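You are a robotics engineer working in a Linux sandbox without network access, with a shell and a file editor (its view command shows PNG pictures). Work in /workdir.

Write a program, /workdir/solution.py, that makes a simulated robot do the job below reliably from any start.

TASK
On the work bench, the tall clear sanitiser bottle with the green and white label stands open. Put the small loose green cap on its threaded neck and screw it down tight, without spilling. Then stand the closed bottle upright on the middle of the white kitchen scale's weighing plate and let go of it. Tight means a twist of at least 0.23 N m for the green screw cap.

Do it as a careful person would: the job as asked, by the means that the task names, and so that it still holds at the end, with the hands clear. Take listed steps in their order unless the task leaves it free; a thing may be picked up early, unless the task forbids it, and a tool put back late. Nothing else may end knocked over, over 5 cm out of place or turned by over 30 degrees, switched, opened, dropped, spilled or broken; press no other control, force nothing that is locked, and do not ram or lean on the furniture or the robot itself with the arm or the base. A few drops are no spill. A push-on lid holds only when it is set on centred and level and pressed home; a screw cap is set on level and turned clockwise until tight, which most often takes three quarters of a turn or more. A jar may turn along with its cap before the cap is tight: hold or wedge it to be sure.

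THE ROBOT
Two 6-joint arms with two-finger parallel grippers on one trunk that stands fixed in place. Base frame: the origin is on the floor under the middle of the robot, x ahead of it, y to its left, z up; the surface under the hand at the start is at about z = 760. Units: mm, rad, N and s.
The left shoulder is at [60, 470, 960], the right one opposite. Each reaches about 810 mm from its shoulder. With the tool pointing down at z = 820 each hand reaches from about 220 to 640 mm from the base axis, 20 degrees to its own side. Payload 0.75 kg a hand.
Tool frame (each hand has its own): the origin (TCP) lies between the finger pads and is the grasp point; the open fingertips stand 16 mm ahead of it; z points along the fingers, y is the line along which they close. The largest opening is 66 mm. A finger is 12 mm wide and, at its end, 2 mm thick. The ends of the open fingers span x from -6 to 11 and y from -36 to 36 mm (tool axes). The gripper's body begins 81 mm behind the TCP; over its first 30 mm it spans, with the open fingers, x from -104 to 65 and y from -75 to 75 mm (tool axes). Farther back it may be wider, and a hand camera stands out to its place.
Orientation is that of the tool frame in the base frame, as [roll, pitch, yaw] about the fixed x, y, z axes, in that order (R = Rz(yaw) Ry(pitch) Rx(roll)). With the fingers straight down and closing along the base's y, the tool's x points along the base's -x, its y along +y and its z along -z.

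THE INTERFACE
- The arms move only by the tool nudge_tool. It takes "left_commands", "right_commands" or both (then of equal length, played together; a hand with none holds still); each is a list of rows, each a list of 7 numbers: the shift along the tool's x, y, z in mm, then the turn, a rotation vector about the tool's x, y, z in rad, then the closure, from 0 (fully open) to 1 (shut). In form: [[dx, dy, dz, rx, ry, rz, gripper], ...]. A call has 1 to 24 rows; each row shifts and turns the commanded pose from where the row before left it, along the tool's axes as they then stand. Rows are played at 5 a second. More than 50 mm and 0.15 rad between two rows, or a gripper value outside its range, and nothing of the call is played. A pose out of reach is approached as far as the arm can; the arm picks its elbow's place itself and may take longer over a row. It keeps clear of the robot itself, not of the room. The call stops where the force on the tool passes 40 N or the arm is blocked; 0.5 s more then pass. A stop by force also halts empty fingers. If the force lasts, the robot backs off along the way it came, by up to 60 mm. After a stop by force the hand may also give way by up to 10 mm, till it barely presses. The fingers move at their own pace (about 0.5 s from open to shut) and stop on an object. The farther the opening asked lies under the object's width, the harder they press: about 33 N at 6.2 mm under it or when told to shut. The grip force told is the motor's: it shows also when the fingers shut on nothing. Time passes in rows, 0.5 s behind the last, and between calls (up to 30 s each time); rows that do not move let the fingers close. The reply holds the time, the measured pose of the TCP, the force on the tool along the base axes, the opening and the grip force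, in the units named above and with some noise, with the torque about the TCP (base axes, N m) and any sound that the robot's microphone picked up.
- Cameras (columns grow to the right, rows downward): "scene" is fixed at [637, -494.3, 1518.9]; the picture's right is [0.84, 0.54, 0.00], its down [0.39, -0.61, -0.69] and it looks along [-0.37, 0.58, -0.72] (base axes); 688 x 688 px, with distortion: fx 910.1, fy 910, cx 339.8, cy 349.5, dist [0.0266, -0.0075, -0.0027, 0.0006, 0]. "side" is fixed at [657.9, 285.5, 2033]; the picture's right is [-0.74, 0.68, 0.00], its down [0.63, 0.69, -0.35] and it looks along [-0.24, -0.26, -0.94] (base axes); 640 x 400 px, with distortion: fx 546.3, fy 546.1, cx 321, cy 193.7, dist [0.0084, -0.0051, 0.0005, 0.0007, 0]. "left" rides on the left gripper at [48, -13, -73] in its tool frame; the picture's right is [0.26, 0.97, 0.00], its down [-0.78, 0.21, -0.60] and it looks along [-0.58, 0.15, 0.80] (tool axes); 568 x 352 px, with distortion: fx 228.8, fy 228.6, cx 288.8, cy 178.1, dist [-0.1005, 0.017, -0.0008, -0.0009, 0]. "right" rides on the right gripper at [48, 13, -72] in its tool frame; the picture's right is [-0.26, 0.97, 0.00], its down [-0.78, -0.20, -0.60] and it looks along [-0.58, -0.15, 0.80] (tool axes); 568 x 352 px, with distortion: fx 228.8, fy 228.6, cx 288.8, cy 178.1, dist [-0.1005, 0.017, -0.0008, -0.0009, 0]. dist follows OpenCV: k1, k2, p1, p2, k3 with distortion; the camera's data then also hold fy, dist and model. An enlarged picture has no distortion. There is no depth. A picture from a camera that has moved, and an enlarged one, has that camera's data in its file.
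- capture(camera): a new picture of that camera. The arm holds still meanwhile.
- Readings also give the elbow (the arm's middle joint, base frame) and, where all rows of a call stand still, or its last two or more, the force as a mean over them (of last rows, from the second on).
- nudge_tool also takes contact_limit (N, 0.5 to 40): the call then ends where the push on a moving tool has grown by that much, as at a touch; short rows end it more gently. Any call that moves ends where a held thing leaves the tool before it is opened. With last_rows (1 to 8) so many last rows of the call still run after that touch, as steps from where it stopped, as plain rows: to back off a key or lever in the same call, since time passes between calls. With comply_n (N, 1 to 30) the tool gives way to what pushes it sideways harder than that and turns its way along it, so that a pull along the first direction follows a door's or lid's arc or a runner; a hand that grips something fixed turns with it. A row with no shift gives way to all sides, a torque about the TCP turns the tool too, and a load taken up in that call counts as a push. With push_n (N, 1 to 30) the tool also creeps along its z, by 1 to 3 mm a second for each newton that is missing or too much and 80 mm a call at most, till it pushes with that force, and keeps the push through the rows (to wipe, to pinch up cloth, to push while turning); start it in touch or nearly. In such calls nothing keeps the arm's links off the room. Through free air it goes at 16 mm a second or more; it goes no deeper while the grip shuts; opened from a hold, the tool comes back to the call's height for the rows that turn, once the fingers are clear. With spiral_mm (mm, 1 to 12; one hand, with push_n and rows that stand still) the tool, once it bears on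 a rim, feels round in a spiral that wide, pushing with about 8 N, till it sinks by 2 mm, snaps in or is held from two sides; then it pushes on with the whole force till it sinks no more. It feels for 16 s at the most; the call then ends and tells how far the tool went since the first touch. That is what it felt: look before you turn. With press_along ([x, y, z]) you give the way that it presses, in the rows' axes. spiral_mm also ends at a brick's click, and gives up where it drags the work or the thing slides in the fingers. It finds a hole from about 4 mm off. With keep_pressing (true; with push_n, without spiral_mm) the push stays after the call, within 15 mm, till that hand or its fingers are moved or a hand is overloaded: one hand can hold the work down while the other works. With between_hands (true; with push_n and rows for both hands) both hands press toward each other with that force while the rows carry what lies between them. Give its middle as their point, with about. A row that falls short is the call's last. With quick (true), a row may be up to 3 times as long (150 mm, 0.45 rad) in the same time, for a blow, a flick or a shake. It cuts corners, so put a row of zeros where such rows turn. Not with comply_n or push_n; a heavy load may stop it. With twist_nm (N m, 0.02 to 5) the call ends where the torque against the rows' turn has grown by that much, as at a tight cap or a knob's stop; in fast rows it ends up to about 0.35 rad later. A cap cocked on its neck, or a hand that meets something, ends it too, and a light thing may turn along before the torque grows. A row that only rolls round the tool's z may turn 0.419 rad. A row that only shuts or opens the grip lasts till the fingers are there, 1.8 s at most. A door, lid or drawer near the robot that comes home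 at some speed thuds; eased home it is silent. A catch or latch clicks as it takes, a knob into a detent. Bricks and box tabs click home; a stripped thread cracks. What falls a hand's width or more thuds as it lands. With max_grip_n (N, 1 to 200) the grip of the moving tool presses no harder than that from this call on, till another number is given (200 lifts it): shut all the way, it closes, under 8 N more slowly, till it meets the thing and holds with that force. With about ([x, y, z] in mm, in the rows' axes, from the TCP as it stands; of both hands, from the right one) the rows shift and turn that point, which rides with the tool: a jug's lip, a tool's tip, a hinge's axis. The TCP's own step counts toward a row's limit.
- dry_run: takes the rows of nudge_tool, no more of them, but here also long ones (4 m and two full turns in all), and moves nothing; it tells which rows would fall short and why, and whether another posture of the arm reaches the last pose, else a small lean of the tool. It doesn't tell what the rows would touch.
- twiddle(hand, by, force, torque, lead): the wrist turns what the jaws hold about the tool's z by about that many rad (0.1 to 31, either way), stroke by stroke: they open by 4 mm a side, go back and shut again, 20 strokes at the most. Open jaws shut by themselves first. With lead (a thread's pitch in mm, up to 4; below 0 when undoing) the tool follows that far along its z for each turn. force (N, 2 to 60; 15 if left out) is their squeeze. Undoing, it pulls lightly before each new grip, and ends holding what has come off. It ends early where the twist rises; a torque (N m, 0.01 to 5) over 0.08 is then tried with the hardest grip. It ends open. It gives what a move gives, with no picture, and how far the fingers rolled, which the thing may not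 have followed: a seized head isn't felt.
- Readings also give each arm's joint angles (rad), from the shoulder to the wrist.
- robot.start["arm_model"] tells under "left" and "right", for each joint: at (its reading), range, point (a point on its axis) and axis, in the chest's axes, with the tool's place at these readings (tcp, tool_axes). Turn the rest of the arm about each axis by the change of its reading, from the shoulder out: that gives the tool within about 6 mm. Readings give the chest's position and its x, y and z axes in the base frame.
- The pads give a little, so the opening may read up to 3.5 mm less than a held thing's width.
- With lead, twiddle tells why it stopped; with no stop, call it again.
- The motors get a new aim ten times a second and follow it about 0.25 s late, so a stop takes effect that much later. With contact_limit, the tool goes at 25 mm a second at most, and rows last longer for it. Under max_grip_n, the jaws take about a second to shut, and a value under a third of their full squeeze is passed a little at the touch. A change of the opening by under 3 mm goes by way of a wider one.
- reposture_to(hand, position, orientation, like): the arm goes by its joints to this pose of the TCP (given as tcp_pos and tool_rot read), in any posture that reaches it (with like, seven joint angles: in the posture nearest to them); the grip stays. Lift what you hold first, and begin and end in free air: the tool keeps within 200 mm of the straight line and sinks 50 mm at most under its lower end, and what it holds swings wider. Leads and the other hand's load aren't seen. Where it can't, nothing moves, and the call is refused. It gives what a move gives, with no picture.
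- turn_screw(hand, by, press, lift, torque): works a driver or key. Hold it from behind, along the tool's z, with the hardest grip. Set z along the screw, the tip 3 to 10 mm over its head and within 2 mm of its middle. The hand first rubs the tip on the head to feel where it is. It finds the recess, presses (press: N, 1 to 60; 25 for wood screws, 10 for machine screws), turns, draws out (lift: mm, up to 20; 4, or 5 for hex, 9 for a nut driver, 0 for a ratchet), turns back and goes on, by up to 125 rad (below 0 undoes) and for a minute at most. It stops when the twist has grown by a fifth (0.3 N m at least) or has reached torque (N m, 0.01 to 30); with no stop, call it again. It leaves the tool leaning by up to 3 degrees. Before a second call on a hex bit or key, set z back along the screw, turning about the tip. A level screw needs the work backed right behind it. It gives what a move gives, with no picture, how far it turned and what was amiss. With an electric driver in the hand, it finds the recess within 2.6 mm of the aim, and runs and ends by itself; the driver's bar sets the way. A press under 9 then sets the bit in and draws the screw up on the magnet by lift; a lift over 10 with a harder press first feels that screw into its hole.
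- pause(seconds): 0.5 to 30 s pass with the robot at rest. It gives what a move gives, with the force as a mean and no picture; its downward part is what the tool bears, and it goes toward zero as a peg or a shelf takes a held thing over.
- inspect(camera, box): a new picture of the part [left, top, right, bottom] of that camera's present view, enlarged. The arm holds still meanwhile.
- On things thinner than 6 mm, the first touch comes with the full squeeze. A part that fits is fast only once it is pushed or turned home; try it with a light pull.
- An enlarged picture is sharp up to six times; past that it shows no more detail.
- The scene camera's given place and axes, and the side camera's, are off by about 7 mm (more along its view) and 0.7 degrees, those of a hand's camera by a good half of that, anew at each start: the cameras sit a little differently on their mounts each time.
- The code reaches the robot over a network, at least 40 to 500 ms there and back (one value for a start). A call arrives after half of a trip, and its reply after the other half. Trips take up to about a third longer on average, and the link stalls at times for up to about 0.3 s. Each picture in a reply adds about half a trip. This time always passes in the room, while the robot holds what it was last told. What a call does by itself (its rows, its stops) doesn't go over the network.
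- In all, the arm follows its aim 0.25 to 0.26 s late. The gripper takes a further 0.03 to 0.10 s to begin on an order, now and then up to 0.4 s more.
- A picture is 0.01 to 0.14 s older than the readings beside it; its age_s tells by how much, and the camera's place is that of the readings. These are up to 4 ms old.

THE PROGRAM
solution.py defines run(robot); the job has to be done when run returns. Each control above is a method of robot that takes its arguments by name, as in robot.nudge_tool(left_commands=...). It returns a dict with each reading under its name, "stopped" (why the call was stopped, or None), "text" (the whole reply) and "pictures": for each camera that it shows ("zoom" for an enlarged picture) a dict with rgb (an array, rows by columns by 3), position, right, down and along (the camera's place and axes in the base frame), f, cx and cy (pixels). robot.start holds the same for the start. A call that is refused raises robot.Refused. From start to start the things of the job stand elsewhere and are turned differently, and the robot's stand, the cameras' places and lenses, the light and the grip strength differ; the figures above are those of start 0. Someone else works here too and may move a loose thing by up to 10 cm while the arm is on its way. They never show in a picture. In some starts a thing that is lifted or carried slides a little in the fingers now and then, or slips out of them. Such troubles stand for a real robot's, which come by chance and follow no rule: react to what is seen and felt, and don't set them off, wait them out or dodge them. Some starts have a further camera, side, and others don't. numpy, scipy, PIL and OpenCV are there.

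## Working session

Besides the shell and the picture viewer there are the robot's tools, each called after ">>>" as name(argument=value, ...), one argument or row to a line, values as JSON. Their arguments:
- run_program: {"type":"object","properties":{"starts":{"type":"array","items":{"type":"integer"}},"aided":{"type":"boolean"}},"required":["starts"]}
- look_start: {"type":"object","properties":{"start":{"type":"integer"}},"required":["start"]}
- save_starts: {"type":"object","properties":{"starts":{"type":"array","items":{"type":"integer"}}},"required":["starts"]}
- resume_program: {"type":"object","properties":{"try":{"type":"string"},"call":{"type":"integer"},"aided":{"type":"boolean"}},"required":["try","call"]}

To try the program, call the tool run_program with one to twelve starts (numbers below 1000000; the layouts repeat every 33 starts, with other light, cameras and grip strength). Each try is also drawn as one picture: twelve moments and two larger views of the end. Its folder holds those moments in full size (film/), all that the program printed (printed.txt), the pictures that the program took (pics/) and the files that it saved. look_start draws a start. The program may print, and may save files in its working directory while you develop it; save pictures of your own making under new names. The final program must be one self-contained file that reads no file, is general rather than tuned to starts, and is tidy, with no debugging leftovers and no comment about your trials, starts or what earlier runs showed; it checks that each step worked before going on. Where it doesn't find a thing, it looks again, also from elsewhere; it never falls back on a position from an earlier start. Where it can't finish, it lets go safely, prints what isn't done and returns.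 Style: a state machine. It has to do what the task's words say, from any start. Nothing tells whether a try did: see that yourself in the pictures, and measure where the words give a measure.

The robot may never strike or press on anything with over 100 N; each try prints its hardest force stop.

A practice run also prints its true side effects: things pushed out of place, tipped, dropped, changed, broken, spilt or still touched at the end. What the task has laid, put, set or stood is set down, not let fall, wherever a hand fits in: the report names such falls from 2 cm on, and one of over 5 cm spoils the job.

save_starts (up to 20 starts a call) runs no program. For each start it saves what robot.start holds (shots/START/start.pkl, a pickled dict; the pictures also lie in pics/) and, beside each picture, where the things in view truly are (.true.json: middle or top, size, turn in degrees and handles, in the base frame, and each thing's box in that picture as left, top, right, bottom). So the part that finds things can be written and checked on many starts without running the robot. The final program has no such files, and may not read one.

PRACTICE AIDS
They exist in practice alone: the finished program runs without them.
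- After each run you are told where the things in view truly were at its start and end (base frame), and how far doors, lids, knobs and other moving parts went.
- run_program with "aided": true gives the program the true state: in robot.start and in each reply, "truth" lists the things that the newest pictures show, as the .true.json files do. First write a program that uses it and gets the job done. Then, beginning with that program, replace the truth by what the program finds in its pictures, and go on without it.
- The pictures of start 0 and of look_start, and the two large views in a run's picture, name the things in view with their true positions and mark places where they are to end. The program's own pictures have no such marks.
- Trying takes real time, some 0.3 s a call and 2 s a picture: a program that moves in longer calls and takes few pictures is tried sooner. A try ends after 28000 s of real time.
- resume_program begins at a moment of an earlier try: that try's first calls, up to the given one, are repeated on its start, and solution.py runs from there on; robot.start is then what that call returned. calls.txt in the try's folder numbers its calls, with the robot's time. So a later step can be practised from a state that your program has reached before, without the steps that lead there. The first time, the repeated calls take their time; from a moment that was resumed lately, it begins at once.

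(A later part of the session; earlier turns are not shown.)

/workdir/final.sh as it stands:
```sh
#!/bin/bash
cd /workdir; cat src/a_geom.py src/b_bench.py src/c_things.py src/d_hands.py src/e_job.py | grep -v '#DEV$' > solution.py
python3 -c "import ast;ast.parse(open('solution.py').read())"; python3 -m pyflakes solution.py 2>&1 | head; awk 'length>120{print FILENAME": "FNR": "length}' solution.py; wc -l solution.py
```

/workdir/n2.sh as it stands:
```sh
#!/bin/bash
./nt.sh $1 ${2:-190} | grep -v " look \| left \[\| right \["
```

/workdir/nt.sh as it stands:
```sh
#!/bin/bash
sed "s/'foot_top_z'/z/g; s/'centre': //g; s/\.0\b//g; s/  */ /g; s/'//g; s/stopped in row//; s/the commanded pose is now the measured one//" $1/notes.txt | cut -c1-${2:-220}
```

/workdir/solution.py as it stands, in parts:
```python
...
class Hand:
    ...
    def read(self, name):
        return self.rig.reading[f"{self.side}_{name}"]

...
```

>>> run_program(
  starts=[110,111,112,113],
  aided=true,
)

```text
start 110: the program ran to its end; ended at 221 s after 241 calls; force stops 0; side effects: none; picture: runs/022_start110/film.png
truly, at the start (base frame, mm): sanitiser refill bottle middle [340.0, -77.0, 848.0], turned -150.0 degrees; kitchen scale pan top [470.0, 112.0, 778.0], turned -180.0 degrees; kitchen scale middle [470.0, 130.0, 769.0], turned -180.0 degrees; kitchen scale tare button middle [415.0, 216.0, 779.0], slid to -0.0 (shut 0.0, open 2.0); pink spray button middle [570.0, -130.0, 871.0], slid to -0.0 (shut 0.0, open 5.0); green screw cap middle [430.0, -190.0, 768.0], turned -180.0 degrees; clear spray cover middle [570.0, -130.0, 867.0], turned -170.0 degrees; small orange pump middle [575.0, -215.0, 871.0], slid to -0.0 (shut 0.0, open 6.0); pink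 spray top middle [570.0, -130.0, 813.0], turned -170.0 degrees; orange pump top middle [570.0, -215.0, 812.0], turned 4.0 degrees; white spray button middle [570.0, -300.0, 871.0], slid to -0.0 (shut 0.0, open 5.0); clear spray cover middle [570.0, -300.0, 867.0], turned 165.0 degrees; white spray top middle [570.0, -300.0, 813.0], turned 165.0 degrees; small pink-topped spray bottle middle [570.0, -130.0, 805.0], turned -170.0 degrees; small orange-topped lotion bottle middle [570.0, -215.0, 805.0], turned 4.0 degrees; small white-topped spray bottle middle [570.0, -300.0, 805.0], turned 165.0 degrees
truly, at the end (base frame, mm): sanitiser refill bottle middle [476.0, 112.0, 866.0], turned -157.0 degrees; kitchen scale pan top [470.0, 112.0, 778.0], turned -180.0 degrees; green screw cap middle [476.0, 112.0, 948.0], turned 128.0 degrees; kitchen scale tare button middle [415.0, 216.0, 779.0], slid to -0.0 (shut 0.0, open 2.0); kitchen scale middle [470.0, 130.0, 769.0], turned -180.0 degrees; pink spray button middle [570.0, -130.0, 871.0], slid to -0.0 (shut 0.0, open 5.0); clear spray cover middle [570.0, -130.0, 867.0], turned -170.0 degrees; pink spray top middle [570.0, -130.0, 813.0], turned -170.0 degrees; small orange pump middle [575.0, -215.0, 871.0], slid to -0.0 (shut 0.0, open 6.0); blue spray button middle [720.0, -10.0, 871.0], slid to -0.0 (shut 0.0, open 5.0); clear spray cover middle [720.0, -10.0, 867.0], turned 180.0 degrees; orange pump top middle [570.0, -215.0, 812.0], turned 4.0 degrees; blue spray top middle [720.0, -10.0, 813.0], turned 180.0 degrees; white spray button middle [570.0, -300.0, 871.0], slid to -0.0 (shut 0.0, open 5.0); clear spray cover middle [570.0, -300.0, 867.0], turned 165.0 degrees; small pink-topped spray bottle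 middle [570.0, -130.0, 805.0], turned -170.0 degrees
truly, parts that move: kitchen scale tare button slides from 0 (shut) to 2 (open) mm: -0 at the start, -0 to -0 on the way, -0 at the end; pink spray button slides from 0 (shut) to 5 (open) mm: -0 at the start, -0 to -0 on the way, -0 at the end; small orange pump slides from 0 (shut) to 6 (open) mm: -0 at the start, -0 to -0 on the way, -0 at the end; white spray button slides from 0 (shut) to 5 (open) mm: -0 at the start, -0 to -0 on the way, -0 at the end; large white pump head slides from 0 (shut) to 14 (open) mm: -0 at the start, -0 to -0 on the way, -0 at the end; blue spray button slides from 0 (shut) to 5 (open) mm: -0 at the start, -0 to -0 on the way, -0 at the end
The cap is firm at a twist of 0.39 N m, after 370 degrees.
The cap is firm at a twist of 0.42 N m, after 25 degrees.
The cap is firm at a twist of 0.59 N m, after 29 degrees.
carry_bottle: the bottle is not in the hand
start_over: stopped in row 1 (left hand): the held thing left the tool; the commanded pose is now the measured one
Done: the closed bottle stands 5 mm from the middle of the weighing plate.

start 111: the program ran to its end; ended at 321 s after 315 calls; force stops 0; side effects: none; picture: runs/022_start111/film.png
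truly, at the start (base frame, mm): sanitiser refill bottle middle [427.0, -60.0, 848.0], turned 149.0 degrees; kitchen scale pan top [470.0, 162.0, 778.0], turned -180.0 degrees; green screw cap middle [430.0, -140.0, 768.0], turned -180.0 degrees; small orange pump middle [575.0, -165.0, 871.0], slid to -0.0 (shut 0.0, open 6.0); pink spray button middle [570.0, -80.0, 871.0], slid to -0.0 (shut 0.0, open 5.0); clear spray cover middle [570.0, -80.0, 867.0], turned -170.0 degrees; kitchen scale middle [470.0, 180.0, 769.0], turned -180.0 degrees; kitchen scale tare button middle [415.0, 266.0, 779.0], slid to -0.0 (shut 0.0, open 2.0); orange pump top middle [570.0, -165.0, 812.0], turned 4.0 degrees; white spray button middle [570.0, -250.0, 871.0], slid to -0.0 (shut 0.0, open 5.0); clear spray cover middle [570.0, -250.0, 867.0], turned 165.0 degrees; pink spray top middle [570.0, -80.0, 813.0], turned -170.0 degrees; white spray top middle [570.0, -250.0, 813.0], turned 165.0 degrees; small orange-topped lotion bottle middle [570.0, -165.0, 805.0], turned 4.0 degrees; small pink-topped spray bottle middle [570.0, -80.0, 805.0], turned -170.0 degrees; small white-topped spray bottle middle [570.0, -250.0, 805.0], turned 165.0 degrees
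truly, at the end (base frame, mm): sanitiser refill bottle middle [467.0, 165.0, 866.0], turned 156.0 degrees; kitchen scale pan top [470.0, 162.0, 778.0], turned -180.0 degrees; green screw cap middle [467.0, 165.0, 948.0], turned 21.0 degrees; kitchen scale tare button middle [415.0, 266.0, 779.0], slid to -0.0 (shut 0.0, open 2.0); kitchen scale middle [470.0, 180.0, 769.0], turned -180.0 degrees; large white pump head middle [581.0, -390.0, 992.0], slid to -0.0 (shut 0.0, open 14.0); large white pump top middle [585.0, -395.0, 869.0], turned -146.0 degrees; white spray button middle [570.0, -250.0, 871.0], slid to -0.0 (shut 0.0, open 5.0); clear spray cover middle [570.0, -250.0, 867.0], turned 165.0 degrees; white spray top middle [570.0, -250.0, 813.0], turned 165.0 degrees; small orange pump middle [575.0, -165.0, 871.0], slid to -0.0 (shut 0.0, open 6.0); orange pump top middle [570.0, -165.0, 812.0], turned 4.0 degrees; large white-topped pump bottle middle [585.0, -395.0, 858.0], turned -146.0 degrees; small white-topped spray bottle middle [570.0, -250.0, 805.0], turned 165.0 degrees; blue spray button middle [720.0, 40.0, 871.0], slid to -0.0 (shut 0.0, open 5.0); clear spray cover middle [720.0, 40.0, 867.0], turned 180.0 degrees
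truly, parts that move: small orange pump slides from 0 (shut) to 6 (open) mm: -0 at the start, -0 to -0 on the way, -0 at the end; pink spray button slides from 0 (shut) to 5 (open) mm: -0 at the start, -0 to -0 on the way, -0 at the end; kitchen scale tare button slides from 0 (shut) to 2 (open) mm: -0 at the start, -0 to -0 on the way, -0 at the end; white spray button slides from 0 (shut) to 5 (open) mm: -0 at the start, -0 to -0 on the way, -0 at the end; large white pump head slides from 0 (shut) to 14 (open) mm: -0 at the start, -0 to -0 on the way, -0 at the end; blue spray button slides from 0 (shut) to 5 (open) mm: -0 at the start, -0 to -0 on the way, -0 at the end
The cap is firm at a twist of 0.36 N m, after 444 degrees.
The cap is firm at a twist of 0.56 N m, after 22 degrees.
The cap is firm at a twist of 0.45 N m, after 19 degrees.
carry_bottle: stopped in row 11 (left hand): the held thing left the tool; the commanded pose is now the measured one
carry_bottle: stopped in row 1 (left hand): the held thing left the tool; the commanded pose is now the measured one
carry_bottle: stopped in row 2 (left hand): the held thing left the tool; the commanded pose is now the measured one
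Done: the closed bottle stands 5 mm from the middle of the weighing plate.

start 112: the program ran to its end; ended at 285 s after 232 calls; force stops 0; side effects: none; picture: runs/022_start112/film.png
truly, at the start (base frame, mm): sanitiser refill bottle middle [438.0, -50.0, 848.0], turned 14.0 degrees; kitchen scale pan top [470.0, 112.0, 778.0], turned -180.0 degrees; small orange pump middle [575.0, -215.0, 871.0], slid to -0.0 (shut 0.0, open 6.0); pink spray button middle [570.0, -130.0, 871.0], slid to -0.0 (shut 0.0, open 5.0); green screw cap middle [430.0, -190.0, 768.0], turned -180.0 degrees; clear spray cover middle [570.0, -130.0, 867.0], turned -170.0 degrees; white spray button middle [570.0, -300.0, 871.0], slid to -0.0 (shut 0.0, open 5.0); clear spray cover middle [570.0, -300.0, 867.0], turned 165.0 degrees; orange pump top middle [570.0, -215.0, 812.0], turned 4.0 degrees; pink spray top middle [570.0, -130.0, 813.0], turned -170.0 degrees; white spray top middle [570.0, -300.0, 813.0], turned 165.0 degrees; kitchen scale middle [470.0, 130.0, 769.0], turned -180.0 degrees; kitchen scale tare button middle [415.0, 216.0, 779.0], slid to -0.0 (shut 0.0, open 2.0); small orange-topped lotion bottle middle [570.0, -215.0, 805.0], turned 4.0 degrees; large white pump head middle [581.0, -440.0, 992.0], slid to -0.0 (shut 0.0, open 14.0); small pink-topped spray bottle middle [570.0, -130.0, 805.0], turned -170.0 degrees
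truly, at the end (base frame, mm): sanitiser refill bottle middle [474.0, 113.0, 866.0], turned 14.0 degrees; kitchen scale pan top [470.0, 112.0, 778.0], turned -180.0 degrees; green screw cap middle [474.0, 113.0, 948.0], turned -110.0 degrees; kitchen scale tare button middle [415.0, 216.0, 779.0], slid to -0.0 (shut 0.0, open 2.0); kitchen scale middle [470.0, 130.0, 769.0], turned -180.0 degrees; large white pump head middle [581.0, -440.0, 992.0], slid to -0.0 (shut 0.0, open 14.0); white spray button middle [570.0, -300.0, 871.0], slid to -0.0 (shut 0.0, open 5.0); clear spray cover middle [570.0, -300.0, 867.0], turned 165.0 degrees; small orange pump middle [575.0, -215.0, 871.0], slid to -0.0 (shut 0.0, open 6.0); white spray top middle [570.0, -300.0, 813.0], turned 165.0 degrees; large white pump top middle [585.0, -445.0, 869.0], turned -146.0 degrees; orange pump top middle [570.0, -215.0, 812.0], turned 4.0 degrees; pink spray button middle [570.0, -130.0, 871.0], slid to -0.0 (shut 0.0, open 5.0); clear spray cover middle [570.0, -130.0, 867.0], turned -170.0 degrees; small white-topped spray bottle middle [570.0, -300.0, 805.0], turned 165.0 degrees; pink spray top middle [570.0, -130.0, 813.0], turned -170.0 degrees
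truly, parts that move: small orange pump slides from 0 (shut) to 6 (open) mm: -0 at the start, -0 to -0 on the way, -0 at the end; pink spray button slides from 0 (shut) to 5 (open) mm: -0 at the start, -0 to -0 on the way, -0 at the end; white spray button slides from 0 (shut) to 5 (open) mm: -0 at the start, -0 to -0 on the way, -0 at the end; kitchen scale tare button slides from 0 (shut) to 2 (open) mm: -0 at the start, -0 to -0 on the way, -0 at the end; large white pump head slides from 0 (shut) to 14 (open) mm: -0 at the start, -0 to -0 on the way, -0 at the end; blue spray button slides from 0 (shut) to 5 (open) mm: -0 at the start, -0 to -0 on the way, -0 at the end
reach_bottle: the bottle is not where it was
The cap is firm at a twist of 0.36 N m, after 352 degrees.
The cap is firm at a twist of 0.38 N m, after 19 degrees.
The cap is firm at a twist of 0.50 N m, after 19 degrees.
Done: the closed bottle stands 4 mm from the middle of the weighing plate.

start 113: the program ran to its end; ended at 249 s after 224 calls; force stops 0; side effects: none; picture: runs/022_start113/film.png
truly, at the start (base frame, mm): sanitiser refill bottle middle [345.0, -16.0, 848.0], turned 7.0 degrees; kitchen scale pan top [470.0, 162.0, 778.0], turned -180.0 degrees; green screw cap middle [430.0, -140.0, 768.0], turned -180.0 degrees; pink spray button middle [570.0, -80.0, 871.0], slid to -0.0 (shut 0.0, open 5.0); clear spray cover middle [570.0, -80.0, 867.0], turned -170.0 degrees; small orange pump middle [575.0, -165.0, 871.0], slid to -0.0 (shut 0.0, open 6.0); orange pump top middle [570.0, -165.0, 812.0], turned 4.0 degrees; pink spray top middle [570.0, -80.0, 813.0], turned -170.0 degrees; white spray button middle [570.0, -250.0, 871.0], slid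 to -0.0 (shut 0.0, open 5.0); clear spray cover middle [570.0, -250.0, 867.0], turned 165.0 degrees; white spray top middle [570.0, -250.0, 813.0], turned 165.0 degrees; small orange-topped lotion bottle middle [570.0, -165.0, 805.0], turned 4.0 degrees; small pink-topped spray bottle middle [570.0, -80.0, 805.0], turned -170.0 degrees; small white-topped spray bottle middle [570.0, -250.0, 805.0], turned 165.0 degrees; kitchen scale tare button middle [415.0, 266.0, 779.0], slid to -0.0 (shut 0.0, open 2.0); kitchen scale middle [470.0, 180.0, 769.0], turned -180.0 degrees
truly, at the end (base frame, mm): sanitiser refill bottle middle [474.0, 161.0, 866.0], turned 3.0 degrees; kitchen scale pan top [470.0, 162.0, 778.0], turned 180.0 degrees; green screw cap middle [474.0, 161.0, 948.0], turned -113.0 degrees; kitchen scale tare button middle [415.0, 266.0, 779.0], slid to -0.0 (shut 0.0, open 2.0); kitchen scale middle [470.0, 180.0, 769.0], turned 180.0 degrees; large white pump head middle [581.0, -390.0, 992.0], slid to -0.0 (shut 0.0, open 14.0); large white pump top middle [585.0, -395.0, 869.0], turned -146.0 degrees; white spray button middle [570.0, -250.0, 871.0], slid to -0.0 (shut 0.0, open 5.0); clear spray cover middle [570.0, -250.0, 867.0], turned 165.0 degrees; white spray top middle [570.0, -250.0, 813.0], turned 165.0 degrees; small orange pump middle [575.0, -165.0, 871.0], slid to -0.0 (shut 0.0, open 6.0); orange pump top middle [570.0, -165.0, 812.0], turned 4.0 degrees; large white-topped pump bottle middle [585.0, -395.0, 858.0], turned -146.0 degrees; small white-topped spray bottle middle [570.0, -250.0, 805.0], turned 165.0 degrees; pink spray button middle [570.0, -80.0, 871.0], slid to -0.0 (shut 0.0, open 5.0); blue spray button middle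 [720.0, 40.0, 871.0], slid to -0.0 (shut 0.0, open 5.0)
truly, parts that move: pink spray button slides from 0 (shut) to 5 (open) mm: -0 at the start, -0 to -0 on the way, -0 at the end; small orange pump slides from 0 (shut) to 6 (open) mm: -0 at the start, -0 to -0 on the way, -0 at the end; white spray button slides from 0 (shut) to 5 (open) mm: -0 at the start, -0 to -0 on the way, -0 at the end; kitchen scale tare button slides from 0 (shut) to 2 (open) mm: -0 at the start, -0 to -0 on the way, -0 at the end; large white pump head slides from 0 (shut) to 14 (open) mm: -0 at the start, -0 to -0 on the way, -0 at the end; blue spray button slides from 0 (shut) to 5 (open) mm: -0 at the start, -0 to -0 on the way, -0 at the end
The cap is firm at a twist of 0.43 N m, after 357 degrees.
The cap is firm at a twist of 0.39 N m, after 22 degrees.
The cap is firm at a twist of 0.50 N m, after 32 degrees.
Done: the closed bottle stands 4 mm from the middle of the weighing plate.
```

```bash
cd /workdir && for s in 110 112; do ./n2.sh runs/022_start$s 150 | grep "MOVE\|!!\|== reach\|== pick\|== survey\|\] bottle \[\|wide\|\] cap \[\|scale " | cut -c1-110 | head -42; echo; done; for s in 110 111 112 113; do ./n2.sh runs/022_start$s 150 | grep "turn \|regrip\|== screw" | tail -12 | cut -c1-80; echo; done
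```

```text
[2 7s] == survey | T [[340, -77, 848], -150, 0, [760, 936]] [[430, -190, 768], -180, 0, [760, 776]]
[6 10s] scale [470.4 110.3 778. ] [0. 0. 0.1] 0.77 5.17
[6 10s] bottle [340.3 -79.9 760. ] 0.6 210
[6 10s] cap [ 430.7 -194. 760. ] 0.9 0.13
[6 10s] == MOVE bottle [72.3 42.1 -0. ]
[6 10s] == reach_bottle | T [[340, -77, 848], -150, 0, [760, 936]] [[430, -190, 768], -180, 0, [760, 776]]
[11 16s] bottle [ 285.7 -119. 760. ] 0.13 18
[12 16s] bottle [340.4 -80.1 760. ] 0.56 130
[12 16s] == reach_bottle | T [[340, -77, 848], -150, 0, [760, 936]] [[430, -190, 768], -180, 0, [760, 776]]
[16 20s] bottle [340.5 -79.6 760. ] 0.75 18
[16 20s] == MOVE bottle [ 59.1 -77.4 -0. ]
[23 24s] bottle [295.9 -7.3 760. ] 0.04 18
[24 24s] bottle [340.4 -80. 760. ] 0.56 130
[25 27s] == reach_bottle | T [[340, -77, 848], -150, 0, [760, 936]] [[430, -190, 768], -180, 0, [760, 776]]
[29 28s] bottle [340.4 -79.6 760. ] 0.75 18
[33 31s] bottle [340.5 -79.6 760. ] 0.57 18
[37 34s] bottle [340.5 -79.5 760. ] 0.53 18
[44 40s] == MOVE cap [47.9 60.6 -0. ]
[44 40s] == pick_cap | T [[340, -77, 848], -150, 0, [760, 936]] [[430, -190, 768], -180, 0, [760, 776]]
[47 42s] cap [ 391.8 -272.5 760. ] 0.04
[48 42s] cap wide [ 431.5 -193.3 760. ] 0.99
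[48 42s] == pick_cap | T [[340, -76, 848], -150, 0, [760, 936]] [[430, -190, 768], -180, 0, [760, 776]]
[51 47s] cap [ 431.4 -192.5 760. ] 1
[54 49s] cap [ 431.5 -192.5 760. ] 1
[57 51s] cap [ 431.4 -192.8 760. ] 1
[60 53s] cap [ 431.5 -192.5 760. ] 0.97
[188 170s] == MOVE scale [-81.5 4.7 -0. ]
[188 170s] == reach_bottle | T [[341, -72, 848], -158, 0, [760, 936]] [[341, -72, 930], 127, 0, [922, 938]]
[192 172s] bottle [341.2 -74.6 760. ] 0.81 18
[193 172s] scale again [555.5 106. 778. ] [ 0. 0. 11.6] 0
[193 172s] scale [470.3 110.4 778. ] [0. 0. 0.1] 0.99 0.84
[196 176s] !!!! the bottle is not in the hand 
[197 178s] !!!!  1 (left hand): the held thing left the tool;  
[201 183s] == survey | T [[341, -70, 848], -158, 0, [760, 936]] [[341, -70, 930], 127, 0, [922, 938]]
[206 188s] scale [470.4 110.3 778. ] [0. 0. 0.1] 0.82 2.47
[206 188s] bottle [341.7 -72.7 760. ] 0.7 210
[206 188s] == reach_bottle | T [[341, -70, 848], -158, 0, [760, 936]] [[341, -70, 930], 127, 0, [922, 938]]
[210 195s] bottle [341.3 -72.5 760. ] 0.92 18
[214 198s] bottle [341.4 -72.5 760. ] 0.86 18
[220 202s] bottle [341.2 -72.6 760. ] 0.74 18
[221 202s] scale again [470.3 110.4 778. ] [0. 0. 0.1] 0.99
[230 212s] scale again [470.4 110.5 778. ] [0. 0. 0.1] 0.55

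[2 7s] == survey | T [[438, -50, 848], 14, 0, [760, 936]] [[430, -190, 768], -180, 0, [760, 776]]
[6 10s] scale [470.2 111.4 778. ] [ 0. 0. -0.2] 0.78 3.95
[6 10s] bottle [437.3 -50.2 760. ] 0.47 210
[6 10s] cap [ 428.8 -190.9 760. ] 0.88 0.12
[6 10s] == MOVE bottle [50.7 48.6 -0. ]
[6 10s] == reach_bottle | T [[438, -50, 848], 14, 0, [760, 936]] [[430, -190, 768], -180, 0, [760, 776]]
[10 17s] bottle [380.3 -87.8 760. ] 0.11 18
[11 17s] bottle [437.2 -50.3 760. ] 0.34 130
[11 17s] bottle [380.8 -94.1 760. ] 0.1 6
[11 17s] !!!! the bottle is not where it was 
[15 26s] == survey | T [[438, -50, 848], 14, 0, [760, 936]] [[430, -190, 768], -180, 0, [760, 776]]
[20 31s] scale [470.3 111.4 778. ] [ 0. 0. -0.2] 0.81 2.35
[20 31s] bottle [437.3 -50.4 760. ] 0.53 210
[20 31s] cap [ 429. -191.2 760. ] 0.93 0.2
[20 31s] == reach_bottle | T [[438, -50, 848], 14, 0, [760, 936]] [[430, -190, 768], -180, 0, [760, 776]]
[24 38s] bottle [437.4 -50.1 760. ] 0.55 18
[27 43s] bottle [437.5 -50. 760. ] 0.47 18
[27 43s] == MOVE bottle [ -8.8 -91.7 -0. ]
[33 49s] bottle [444.7 34.9 760. ] 0.09 18
[34 49s] bottle [437.2 -50.3 760. ] 0.53 130
[35 54s] == reach_bottle | T [[438, -50, 848], 14, 0, [760, 936]] [[430, -190, 768], -180, 0, [760, 776]]
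[39 56s] bottle [437.4 -50.1 760. ] 0.54 18
[45 63s] bottle [437.5 -50. 760. ] 0.47 18
[49 67s] bottle [437.5 -49.9 760. ] 0.45 18
[67 89s] bottle [330.8 -61.1 760. ] 0.61 18
[76 99s] == MOVE cap [53.8 75.1 -0. ]
[76 99s] == pick_cap | T [[331, -62, 848], 14, 0, [760, 936]] [[430, -190, 768], -180, 0, [760, 776]]
[79 103s] cap [ 390.3 -275.3 760. ] 0.04
[80 103s] cap wide [ 429.4 -190.3 760. ] 0.99
[80 103s] == pick_cap | T [[331, -62, 848], 14, 0, [760, 936]] [[430, -190, 768], -180, 0, [760, 776]]
[83 108s] cap [ 429.8 -191.3 760. ] 0.98
[86 111s] cap [ 429.6 -191.1 760. ] 0.95
[90 115s] cap [ 429.4 -191.1 760. ] 0.97
[94 119s] cap [ 429.3 -191. 760. ] 0.98
[204 252s] == MOVE scale [-44.8 48.5 -0. ]
[204 252s] == reach_bottle | T [[332, -63, 848], 14, 0, [760, 936]] [[332, -63, 930], -111, 0, [922, 938]]
[210 256s] bottle [331.7 -62.5 760. ] 0.76 18
[212 259s] scale again [518.7 63.3 778. ] [ 0. 0. 11.2] 0
[212 259s] scale [470.1 111.5 778. ] [ 0. 0. -0.2] 0.99 0.91
[221 270s] scale again [470.2 111.6 778. ] [ 0. 0. -0.2] 0.54
[229 282s] scale again [470.2 111.3 778. ] [ 0. 0. -0.2] 0.89
[232 282s] bottle [473.4 113.1 778. ] 0.92 18

[148 130s] == screw_cap | T [[343, -74, 850], -152, 1, [761, 938]] [[341, -73, 9
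[155 138s] regrip 29.2 [ 1. 1.1 19. ]
[157 140s] turn 16 0.41 0.31 [-3.8, -6.7, 0.5] 28.9 62.9
[159 142s] turn 19 0.39 0.29 [8.8, 10.6, 11.7] 28.5 62.5
[161 144s] turn 22 0.49 0.39 [1.8, 1.2, 4.9] 28.1 62.5
[163 146s] turn 25 0.52 0.42 [5.1, 4.7, 6] 28.1 62.2
[170 152s] regrip 28.9 [ 1. 1.2 20.7]
[172 154s] turn 16 0.47 0.37 [8.6, 8.8, -0.5] 28.9 61.8
[174 156s] turn 19 0.42 0.32 [-0.6, -0.9, -3] 28.9 61.8
[175 157s] turn 22 0.36 0.26 [5.9, 7, -0.7] 28.5 61.8
[177 159s] turn 26 0.57 0.47 [6.9, 7.9, -3.4] 28.1 61.8
[179 161s] turn 29 0.69 0.59 [9, 10.1, -1.7] 28.1 61.8

[159 151s] turn 420 0.06 -0.01 [12.5, 17.5, 2.2] 28.9 61.2
[160 152s] turn 436 0.33 0.26 [10.6, 12, -0.6] 28.9 61.2
[162 154s] turn 441 0.42 0.35 [12.1, 15.9, 1.5] 28.9 61.2
[164 156s] turn 444 0.43 0.36 [10.5, 15.2, 1.8] 28.9 61.2
[167 160s] == screw_cap | T [[295, -64, 849], 149, 2, [759, 939]] [[295, -60, 93
[175 172s] regrip 29.2 [ 0.2 0.7 18.6]
[177 174s] turn 16 0.4 0.3 [1.2, 3.1, 5.3] 28.5 61.2
[179 177s] turn 19 0.55 0.45 [-3.1, -5.5, 2.9] 28.5 61.2
[181 179s] turn 22 0.66 0.56 [-8, -11.8, 0.2] 28.5 61.2
[190 187s] regrip 29.2 [ 1.7 2.2 19.3]
[192 189s] turn 16 0.51 0.41 [1.6, 4, -0.3] 28.5 61.2
[194 191s] turn 19 0.55 0.45 [3.2, 6, 0.5] 28.5 61.2

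[161 198s] turn 322 0.09 0.03 [-1.4, -5.6, 0.5] 28.4 61
[162 199s] turn 337 0.22 0.16 [0.3, -3, 3.7] 28.4 61
[164 202s] turn 346 0.39 0.33 [1.2, -2.7, 3.9] 28.3 61
[166 204s] turn 349 0.39 0.33 [9.1, 7.5, 9.5] 28.3 61
[168 206s] turn 352 0.42 0.36 [7.8, 8.1, 10.3] 28.3 61
[171 211s] == screw_cap | T [[333, -62, 848], 14, 0, [760, 936]] [[333, -62, 930
[178 220s] regrip 29.2 [ 0.3 -0.4 17.4]
[180 223s] turn 16 0.54 0.44 [-8.1, -13, -0.3] 29 61
[182 225s] turn 19 0.48 0.38 [-9.2, -15.3, -0.1] 28.6 61
[191 235s] regrip 29 [ 1.7 1.2 21.5]
[193 238s] turn 16 0.59 0.49 [6.3, 7.8, -0.3] 29 61
[195 240s] turn 19 0.6 0.5 [6.5, 9.1, -0.3] 28.8 61

[154 167s] turn 357 0.49 0.43 [4.7, 4, 0.1] 29.3 61.9
[157 171s] == screw_cap | T [[301, -45, 848], 8, 0, [760, 936]] [[300, -45, 930]
[164 181s] regrip 29.3 [ 0.7 1.1 18.3]
[166 183s] turn 16 0.39 0.29 [5.8, 8.4, 10.5] 28.5 61.9
[168 186s] turn 19 0.42 0.32 [4.8, 8.2, 9.7] 28.5 61.9
[170 188s] turn 22 0.48 0.39 [2.1, 2.2, 5.1] 28.5 61.9
[177 195s] regrip 29.3 [ 1. 1.4 19.9]
[179 197s] turn 16 0.39 0.29 [-7.3, -14.6, 0.4] 28.9 61.6
[180 198s] turn 19 0.29 0.19 [-7.9, -13.4, 0.7] 28.9 61.6
[182 200s] turn 26 0.61 0.51 [-4.6, -8.8, -0.8] 28.5 61.6
[184 203s] turn 29 0.45 0.35 [-3.3, -2.9, -0.3] 28.5 61.2
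[186 205s] turn 32 0.6 0.5 [-2.5, -3.8, 1.3] 28.5 61.2
```

```bash
cd /workdir && ./final.sh 2>&1 | grep -v pyflakes; python3 - <<'E'
import ast,re,builtins
s=open('/workdir/solution.py').read(); t=ast.parse(s)
names=set()
for n in ast.walk(t):
    if isinstance(n,(ast.FunctionDef,ast.ClassDef)): names.add(n.name)
    if isinstance(n,ast.Name) and isinstance(n.ctx,ast.Store): names.add(n.id)
    if isinstance(n,ast.Attribute) and isinstance(n.ctx,ast.Store): names.add(n.attr)
    if isinstance(n,ast.arg): names.add(n.arg)
    if isinstance(n,ast.alias): names.add(n.asname or n.name)
print('once:',[n for n in names if len(re.findall(r'\b'+n+r'\b',s))<2])
print('undefined:',{n.id for n in ast.walk(t) if isinstance(n,ast.Name) and n.id not in names and not hasattr(builtins,n.id)})
for f in ast.walk(t):
    if isinstance(f,ast.FunctionDef):
        st={n.id for n in ast.walk(f) if isinstance(n,ast.Name) and isinstance(n.ctx,ast.Store)}|{a.arg for a in f.args.args}
        ld={n.id for n in ast.walk(f) if isinstance(n,ast.Name) and isinstance(n.ctx,ast.Load)}
        u=st-ld-{'_','self'}
        if u: print(f.name,u)
E
awk '/room to work/{f=1} f' solution.py | sed -n 1,330p
```

```text
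1401 solution.py
once: ['local_rays']
undefined: {'trouble'}
lower {'count'}
# ---------------------------------------------------------------- room to work

GRIPPER_LOW, GRIPPER_HIGH = np.array([-104.0, -75.0]), np.array([70.0, 75.0])
LEFT_HAND_DISCS = [(0.0, 38.0), (60.0, 60.0), (120.0, 80.0), (200.0, 80.0)]
RIGHT_REACH = 505.0
PICK_YAWS = np.arange(-1.8, 3.1, 0.15)
ENOUGH_ROOM = 20.0


def box_gap(points, low, high):
    """Distance of flat points from a box; below zero inside."""
    beyond = np.maximum(low - points, points - high)
    return np.linalg.norm(beyond.clip(0), axis=-1) + beyond.max(-1).clip(max=0)


def scale_gap(points, scale):
    return box_gap(placed(points, inverse(scale))[..., :2], -SCALE_HALF, SCALE_HALF)


def gripper_gaps(cap, points):
    """For each yaw of the right hand at the cap, the distance of points from its body."""
    return np.array([box_gap(((points - cap) @ from_above(yaw))[..., :2], GRIPPER_LOW, GRIPPER_HIGH)
                     for yaw in PICK_YAWS])


def room_beside_bottle(cap, bottles):
    """For each yaw, the right hand's room at the cap beside a bottle that the left hand holds."""
    backward = -from_the_left(0.0)[:, 2]
    return np.min([gripper_gaps(cap, bottles + back * backward) - radius for back, radius in LEFT_HAND_DISCS], 0)


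# ---------------------------------------------------------------- the job

BENCH_MIDDLE = np.array([420.0, -50.0, BENCH_Z])
LOOKOUTS = np.array([[[330, -290, 1060], [380, 120, 1040]],
                     [[290, -120, 1080], [470, 270, 1060]],
                     [[430, -360, 1070], [300, 40, 1070]]], float)
TRAVEL_Z = BENCH_Z + 240.0

# Grips: the dip of the left hand, the height over the thing's foot, and the opening that the thing leaves.
LOOKOUT_PITCH, NECK_PITCH, SHOULDER_PITCH = 0.6, np.radians(10), np.radians(5)
NECK_GRIP, SHOULDER_GRIP, CAP_GRIP = 170.0, 143.0, 20.5
NECK_WIDTH, SHOULDER_WIDTH, CAP_WIDTH = 22.5, 60.5, 29.5
PIVOT_SQUEEZE = 10.0

# The share of its outline that has to show before a thing counts as seen.
BOTTLE_SHOWS, BOTTLE_PLAIN, TOPPLED_SHOWS, SCALE_SHOWS = 0.24, 0.35, 0.4, 0.35
CAP_SHOWS, HALF_HIDDEN_CAP_SHOWS = 0.5, 0.3

# Screwing: the hand's yaw at the ends of a stroke; twists in N m, with a margin over the 0.23 that are asked.
STROKE_START, STROKE_END, LEAST_TURNS, MOST_TURNS = 0.8, -1.75, 0.6, 3.0
TWIST_AIM, TWIST_ENOUGH, TWIST_PER_RAD = 0.36, 0.28, 1.3

MOST_VISITS, MOST_KNOCKS = 24, 3
END = "end"


class Job:
    """The state machine. Each state does one step, checks it and returns the next state."""

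    def __init__(self, robot):
        self.rig = Rig(robot)
        self.left, self.right = self.rig.left, self.rig.right
        self.bottle = self.cap = self.scale = None
        self.bottle_in_hand = self.cap_in_hand = self.cap_taken_from = None
        self.capped = self.tight = False
        self.visits = Counter()

    def run(self):
        state = self.get_ready
        while state is not END:
            self.visits[state] += 1
            if self.visits[state] > MOST_VISITS or self.rig.knocks > MOST_KNOCKS:
                state = self.give_up
            state = self.attempt(state) or self.start_over

    def attempt(self, step):
        """What the step returns, or None if it went wrong."""
        try:
            return step()
        except (Trouble, self.rig.robot.Refused, ValueError, IndexError, cv2.error) as trouble:
            print(f"{step.__name__}: {trouble}")
            return None

    # ---- seeing

    def bottle_views(self):
        middle = placed(95 * UP, self.bottle)
        return [*self.left.look_at(middle, 110), self.rig.watch_at(middle, 115)]

    def find_bottle(self, views, place, half, needed=BOTTLE_PLAIN):
        """Look for the standing bottle round a place; returns whether it shows. Closed, it may be on the scale."""
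        found, clarity = None, 0.0
        if self.tight:
            needed = CAP_SHOWS
            for level in (0.0, SCALE_HEIGHT):
                foot = np.r_[place[:2], BENCH_Z + level]
                foot, shows = find_near(views, closed_bottle_edges, foot, half, UPRIGHT_HIGH_UP)
                if shows > clarity and (scale_gap(foot, self.scale) < 0) == (level > 0):
                    found, clarity = foot, shows
        else:
            found, clarity = find_near(views, open_bottle_edges, np.r_[place[:2], BENCH_Z], half)
        if clarity > needed:
            self.bottle = standing(found)
        return clarity > needed

    def find_toppled(self, views, place, half):
        """Look for the closed bottle on its side, with its cap round a place; returns whether it shows."""
        pose, clarity = find_lying(views, place, half)
        if clarity > TOPPLED_SHOWS:
            self.bottle = pose
        return clarity > TOPPLED_SHOWS

    def follow_bottle(self):
        """Look at the standing bottle again; returns how far it is from where it was."""
        before = self.bottle[1]
        views = self.bottle_views()
        if not (self.find_bottle(views, before, 18) or self.find_bottle([views[0], self.rig.watch()], before, 130)
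                or self.find_bottle(views, before, 6, BOTTLE_SHOWS)):
            raise Trouble("the bottle is not where it was")
        return flat_distance(self.bottle[1], before)

    def check_held_bottle(self):
        """Feel that the bottle is still in the hand and, if it is closed, see how far it has slid."""
        view = self.left.look()
        self.bottle = compose(self.left.pose, self.bottle_in_hand)
        if not self.holds_neck():
            raise Trouble("the bottle is not in the hand")
        if self.tight:
            self.bottle, clarity = find_loose([view], closed_bottle_edges, standing(self.bottle[1]), 8.0, 0.0)
            if clarity > HALF_HIDDEN_CAP_SHOWS:
                self.bottle_in_hand = compose(inverse(self.left.pose), self.bottle)

    def holds_neck(self):
        return self.left.holds(CAP_WIDTH if self.capped else NECK_WIDTH)

    def follow_cap(self):
        """Look at the loose cap again; returns how far it is from where it was."""
        views = self.right.look_at(self.cap + 8 * UP, 45)
        found, clarity = find_near(views, cap_edges, self.cap, 18)
        if clarity < CAP_SHOWS:
            found, clarity = find_near([views[0], self.rig.watch()], cap_edges, self.cap, 130)
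        if clarity < CAP_SHOWS:
            raise Trouble("the cap is not where it was")
        before, self.cap = self.cap, found
        return flat_distance(found, before)

    def measure_held_cap(self):
        middle = placed(self.cap_in_hand[1] * [1, 1, 0.5], self.right.pose)
        views = self.right.look_at(middle, 30)
        cap = standing(placed(self.cap_in_hand[1], self.right.pose))
        cap, clarity = find_loose(views[-1:], cap_edges, cap, 6.0, 0.0)
        if clarity < CAP_SHOWS or not self.right.holds(CAP_WIDTH):
            raise Trouble("the cap is not in the hand")
        self.cap_in_hand = compose(inverse(self.right.pose), cap)

    def measure_cap_on_neck(self, views):
        cap, clarity = find_loose(views, cap_edges, compose(self.bottle, standing((CAP_SEAT + 6) * UP)), 9.0, 0.04)
        if clarity < HALF_HIDDEN_CAP_SHOWS:
            raise Trouble("the cap does not show on the neck")
        return cap

    def neck_views(self):
        return [self.left.look(), self.rig.watch_at(placed(NECK_GRIP * UP, self.bottle), 40)]

    def find_scale(self, views):
        """Look for the scale; returns whether it shows and it is clear which way round it lies."""
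        pose, share, contrast = find_scale(views)
        if share < SCALE_SHOWS or (contrast < 0.5 and self.scale is None):
            return False
        if contrast < 1.5 and self.scale is not None and pose[0][:, 1] @ self.scale[0][:, 1] < 0:
            pose = compose(pose, standing(np.zeros(3), np.pi))
        self.scale = pose
        return True

    def follow_scale(self, views):
        """Look at the scale again; returns how far it is from where it was."""
        before = self.scale[1]
        pose, share = fit_edges(views, scale_edges, self.scale, FLAT, (6.0, 3.0))
        if share > SCALE_SHOWS:
            self.scale = pose
        elif not self.find_scale(views):
            raise Trouble("the scale is not where it was")
        return flat_distance(self.scale[1], before)

    # ---- planning

    def clutter(self):
        """Points of the bench that things other than the job's stand on."""
        points = self.rig.bench.taken()
        return points[(flat_distance(points, self.bottle[1]) > BOTTLE_RADIUS + 20)
                      & (flat_distance(points, self.cap) > CAP_RADIUS + 20) & (scale_gap(points, self.scale) > 15)]

    def room_at_cap(self, bottles):
        """The right hand's room at the cap, by yaw and by place of the bottle."""
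        among_clutter = gripper_gaps(self.cap, self.clutter()).min(1, initial=99.0)
        enough = min(ENOUGH_ROOM, among_clutter.max() - 5)
        return np.minimum(room_beside_bottle(self.cap, bottles), (among_clutter + ENOUGH_ROOM - enough)[:, None])

    def work_spot(self):
        """The nearest place for the bottle where the right hand gets both to its neck and to the cap."""
        here = self.bottle[1]
        spots = np.vstack([here, COARSE_GRID[::2, ::2].reshape(-1, 3)])
        wants = [RIGHT_REACH - flat_distance(spots, self.right.shoulder),
                 cKDTree(self.clutter()).query(spots)[0] - BOTTLE_RADIUS - 25,
                 scale_gap(spots, self.scale) - BOTTLE_RADIUS - 15]
        if not self.capped:
            wants.append(self.room_at_cap(spots).max(0) - ENOUGH_ROOM)
        lack = -np.min(wants, 0)
        if lack[0] < 0:
            return here
        return spots[np.argmin(flat_distance(spots, here) + 20 * (lack + 12).clip(0))]

    # ---- moves that several states share

    def beside(self, height, pitch, back=0.0):
        """Pose of the left hand with its pads on the bottle's axis at a height, or that far short of it."""
        axes = from_the_left(pitch)
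        return self.bottle[1] + height * UP - axes @ [FINGER_MIDDLE, 0, 4 + back], axes

    @staticmethod
    def above(cap, yaw, lift=0.0):
        """Pose of the right hand with its fingertips round a level cap, or that far over it."""
        axes = from_above(yaw)
        return cap + (CAP_GRIP + lift) * UP - axes @ [TIP_MIDDLE, 0, 0], axes

    def bring_bottle(self, foot, tolerance, step):
        axes = from_the_left(NECK_PITCH)
        self.left.settle(foot - axes @ self.bottle_in_hand[1], axes, tolerance, step)
        self.bottle = compose(self.left.pose, self.bottle_in_hand)

    def lift_bottle(self, z):
        self.left.grip(0)
        if not self.holds_neck():
            raise Trouble("the fingers missed the bottle")
        self.bottle_in_hand = compose(inverse(self.left.pose), self.bottle)
        self.bring_bottle(np.r_[self.bottle[1][:2], z], 3.0, 8.0)
        self.check_held_bottle()

    def set_bottle_down(self, foot):
        """Lower the bottle until it bears, then open the fingers."""
        axes = from_the_left(NECK_PITCH)
        aim = foot - axes @ self.bottle_in_hand[1]
        self.left.move(aim + 2 * UP, axes, 5.0)
        self.left.lower(aim, axes)
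        self.bottle_in_hand, self.bottle = None, standing(foot)
        self.left.grip(FULL_OPENING)

    def right_yaw(self):
        return azimuth(-self.right.pose[0][:, 0])

    def regrip_cap(self, yaw):
        """Open, turn the hand to a yaw and take the cap on the neck again, centred and level."""
        if self.right.closure == 1:
            self.right.grip(46.0)
            self.right.roll(self.right_yaw() - yaw)
        else:
            self.right.settle(*self.above(placed(CAP_SEAT * UP, self.bottle), yaw, 55.0), 4.0)
        cap = self.measure_cap_on_neck([self.right.look(), *self.neck_views()])
        self.right.settle(*self.above(cap[1], yaw), 1.8, 10.0, 3)
        self.right.grip(0)
        self.cap_in_hand = compose(inverse(self.right.pose), standing(cap[1]))
        if not self.right.holds(CAP_WIDTH):
            raise Trouble("the fingers missed the cap on the neck")

    def turn_until_firm(self):
        """Turn the cap clockwise, stroke by stroke, until the twist has risen; returns the number of turns."""
        free, twist, turned, strained, firm = [], 0.0, 0.0, 0.0, 0
        while turned < MOST_TURNS * 2 * np.pi:
            if not turned or self.right_yaw() < STROKE_END + 0.1:
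                self.regrip_cap(STROKE_START)
            step = float(np.clip((TWIST_AIM - twist) / TWIST_PER_RAD, 0.05, 0.28))
            self.right.roll(step)
            reading = self.right.read("wrist_torque")[2]
            friction = np.clip(np.median(free), 0.0, 0.15) if len(free) > 2 else 0.1
            if reading - friction > TWIST_ENOUGH:
                self.right.play([np.zeros(6)] * 3)
                reading = (reading + self.right.read("wrist_torque")[2]) / 2
            twist, turned = reading - friction, turned + step
            if twist < TWIST_AIM / 3:
                free.append(reading)
            strained += step * (twist > TWIST_ENOUGH)
            firm = firm + 1 if twist > TWIST_AIM - 0.04 else 0
            if (firm >= 2 and twist > TWIST_AIM) or firm >= 3 or strained > 0.5:
                print(f"The cap is firm at a twist of {twist:.2f} N m, after {np.degrees(turned):.0f} degrees.")
                break
        return turned / (2 * np.pi)

    def lift_cap_off(self):
        """Lift the cap from the neck and see that the bottle stays behind."""
        self.right.shift(15 * UP, step=5.0)
        bottle, _ = find_loose(self.bottle_views(), body_edges, self.bottle, 8.0, 0.03)
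        if bottle[1][2] > BENCH_Z + 4:
            self.right.shift(-15 * UP, step=5.0)
            raise Trouble("the cap does not come off")
        self.capped = False

    def put_cap_back(self):
        self.right.rise_to(TRAVEL_Z)
        place, axes = self.cap_taken_from
        self.right.move(np.r_[place[:2], TRAVEL_Z], axes)
        place = np.r_[place[:2], BENCH_Z + max(self.cap_in_hand[1][2], FINGER_TIP)]
        self.right.settle(place + 12 * UP, axes, 4.0)
        self.right.lower(place, axes)

    def put_bottle_back(self):
        foot = compose(self.left.pose, self.bottle_in_hand)[1]
        if self.tight and abs(scale_gap(foot, self.scale)) < BOTTLE_RADIUS:
            foot = placed(SCALE_PLATE, self.scale)
            self.bring_bottle(foot + 12 * UP, 4.0, 10.0)
        self.set_bottle_down(np.r_[foot[:2], BENCH_Z + SCALE_HEIGHT * (scale_gap(foot, self.scale) < 0)])

    def draw_right_back(self):
        if self.cap_in_hand and self.right.holds(CAP_WIDTH) and not self.capped:
            self.attempt(self.put_cap_back)
        self.cap_in_hand = None
        if self.right.closure == 1:
            self.right.grip(45.0)
        self.right.rise_to(TRAVEL_Z + 10)
        self.right.grip(FULL_OPENING)

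    def draw_left_back(self):
        if self.bottle_in_hand and self.holds_neck():
            self.attempt(self.put_bottle_back)
        self.bottle_in_hand = None
        self.left.grip(FULL_OPENING)
        if self.left.pose[1][2] < TRAVEL_Z:
            self.left.rise_to(BENCH_Z + NECK_GRIP)
            self.left.shift(-80 * self.left.pose[0][:, 2], step=15.0)
            self.left.rise_to(TRAVEL_Z + 30)
```

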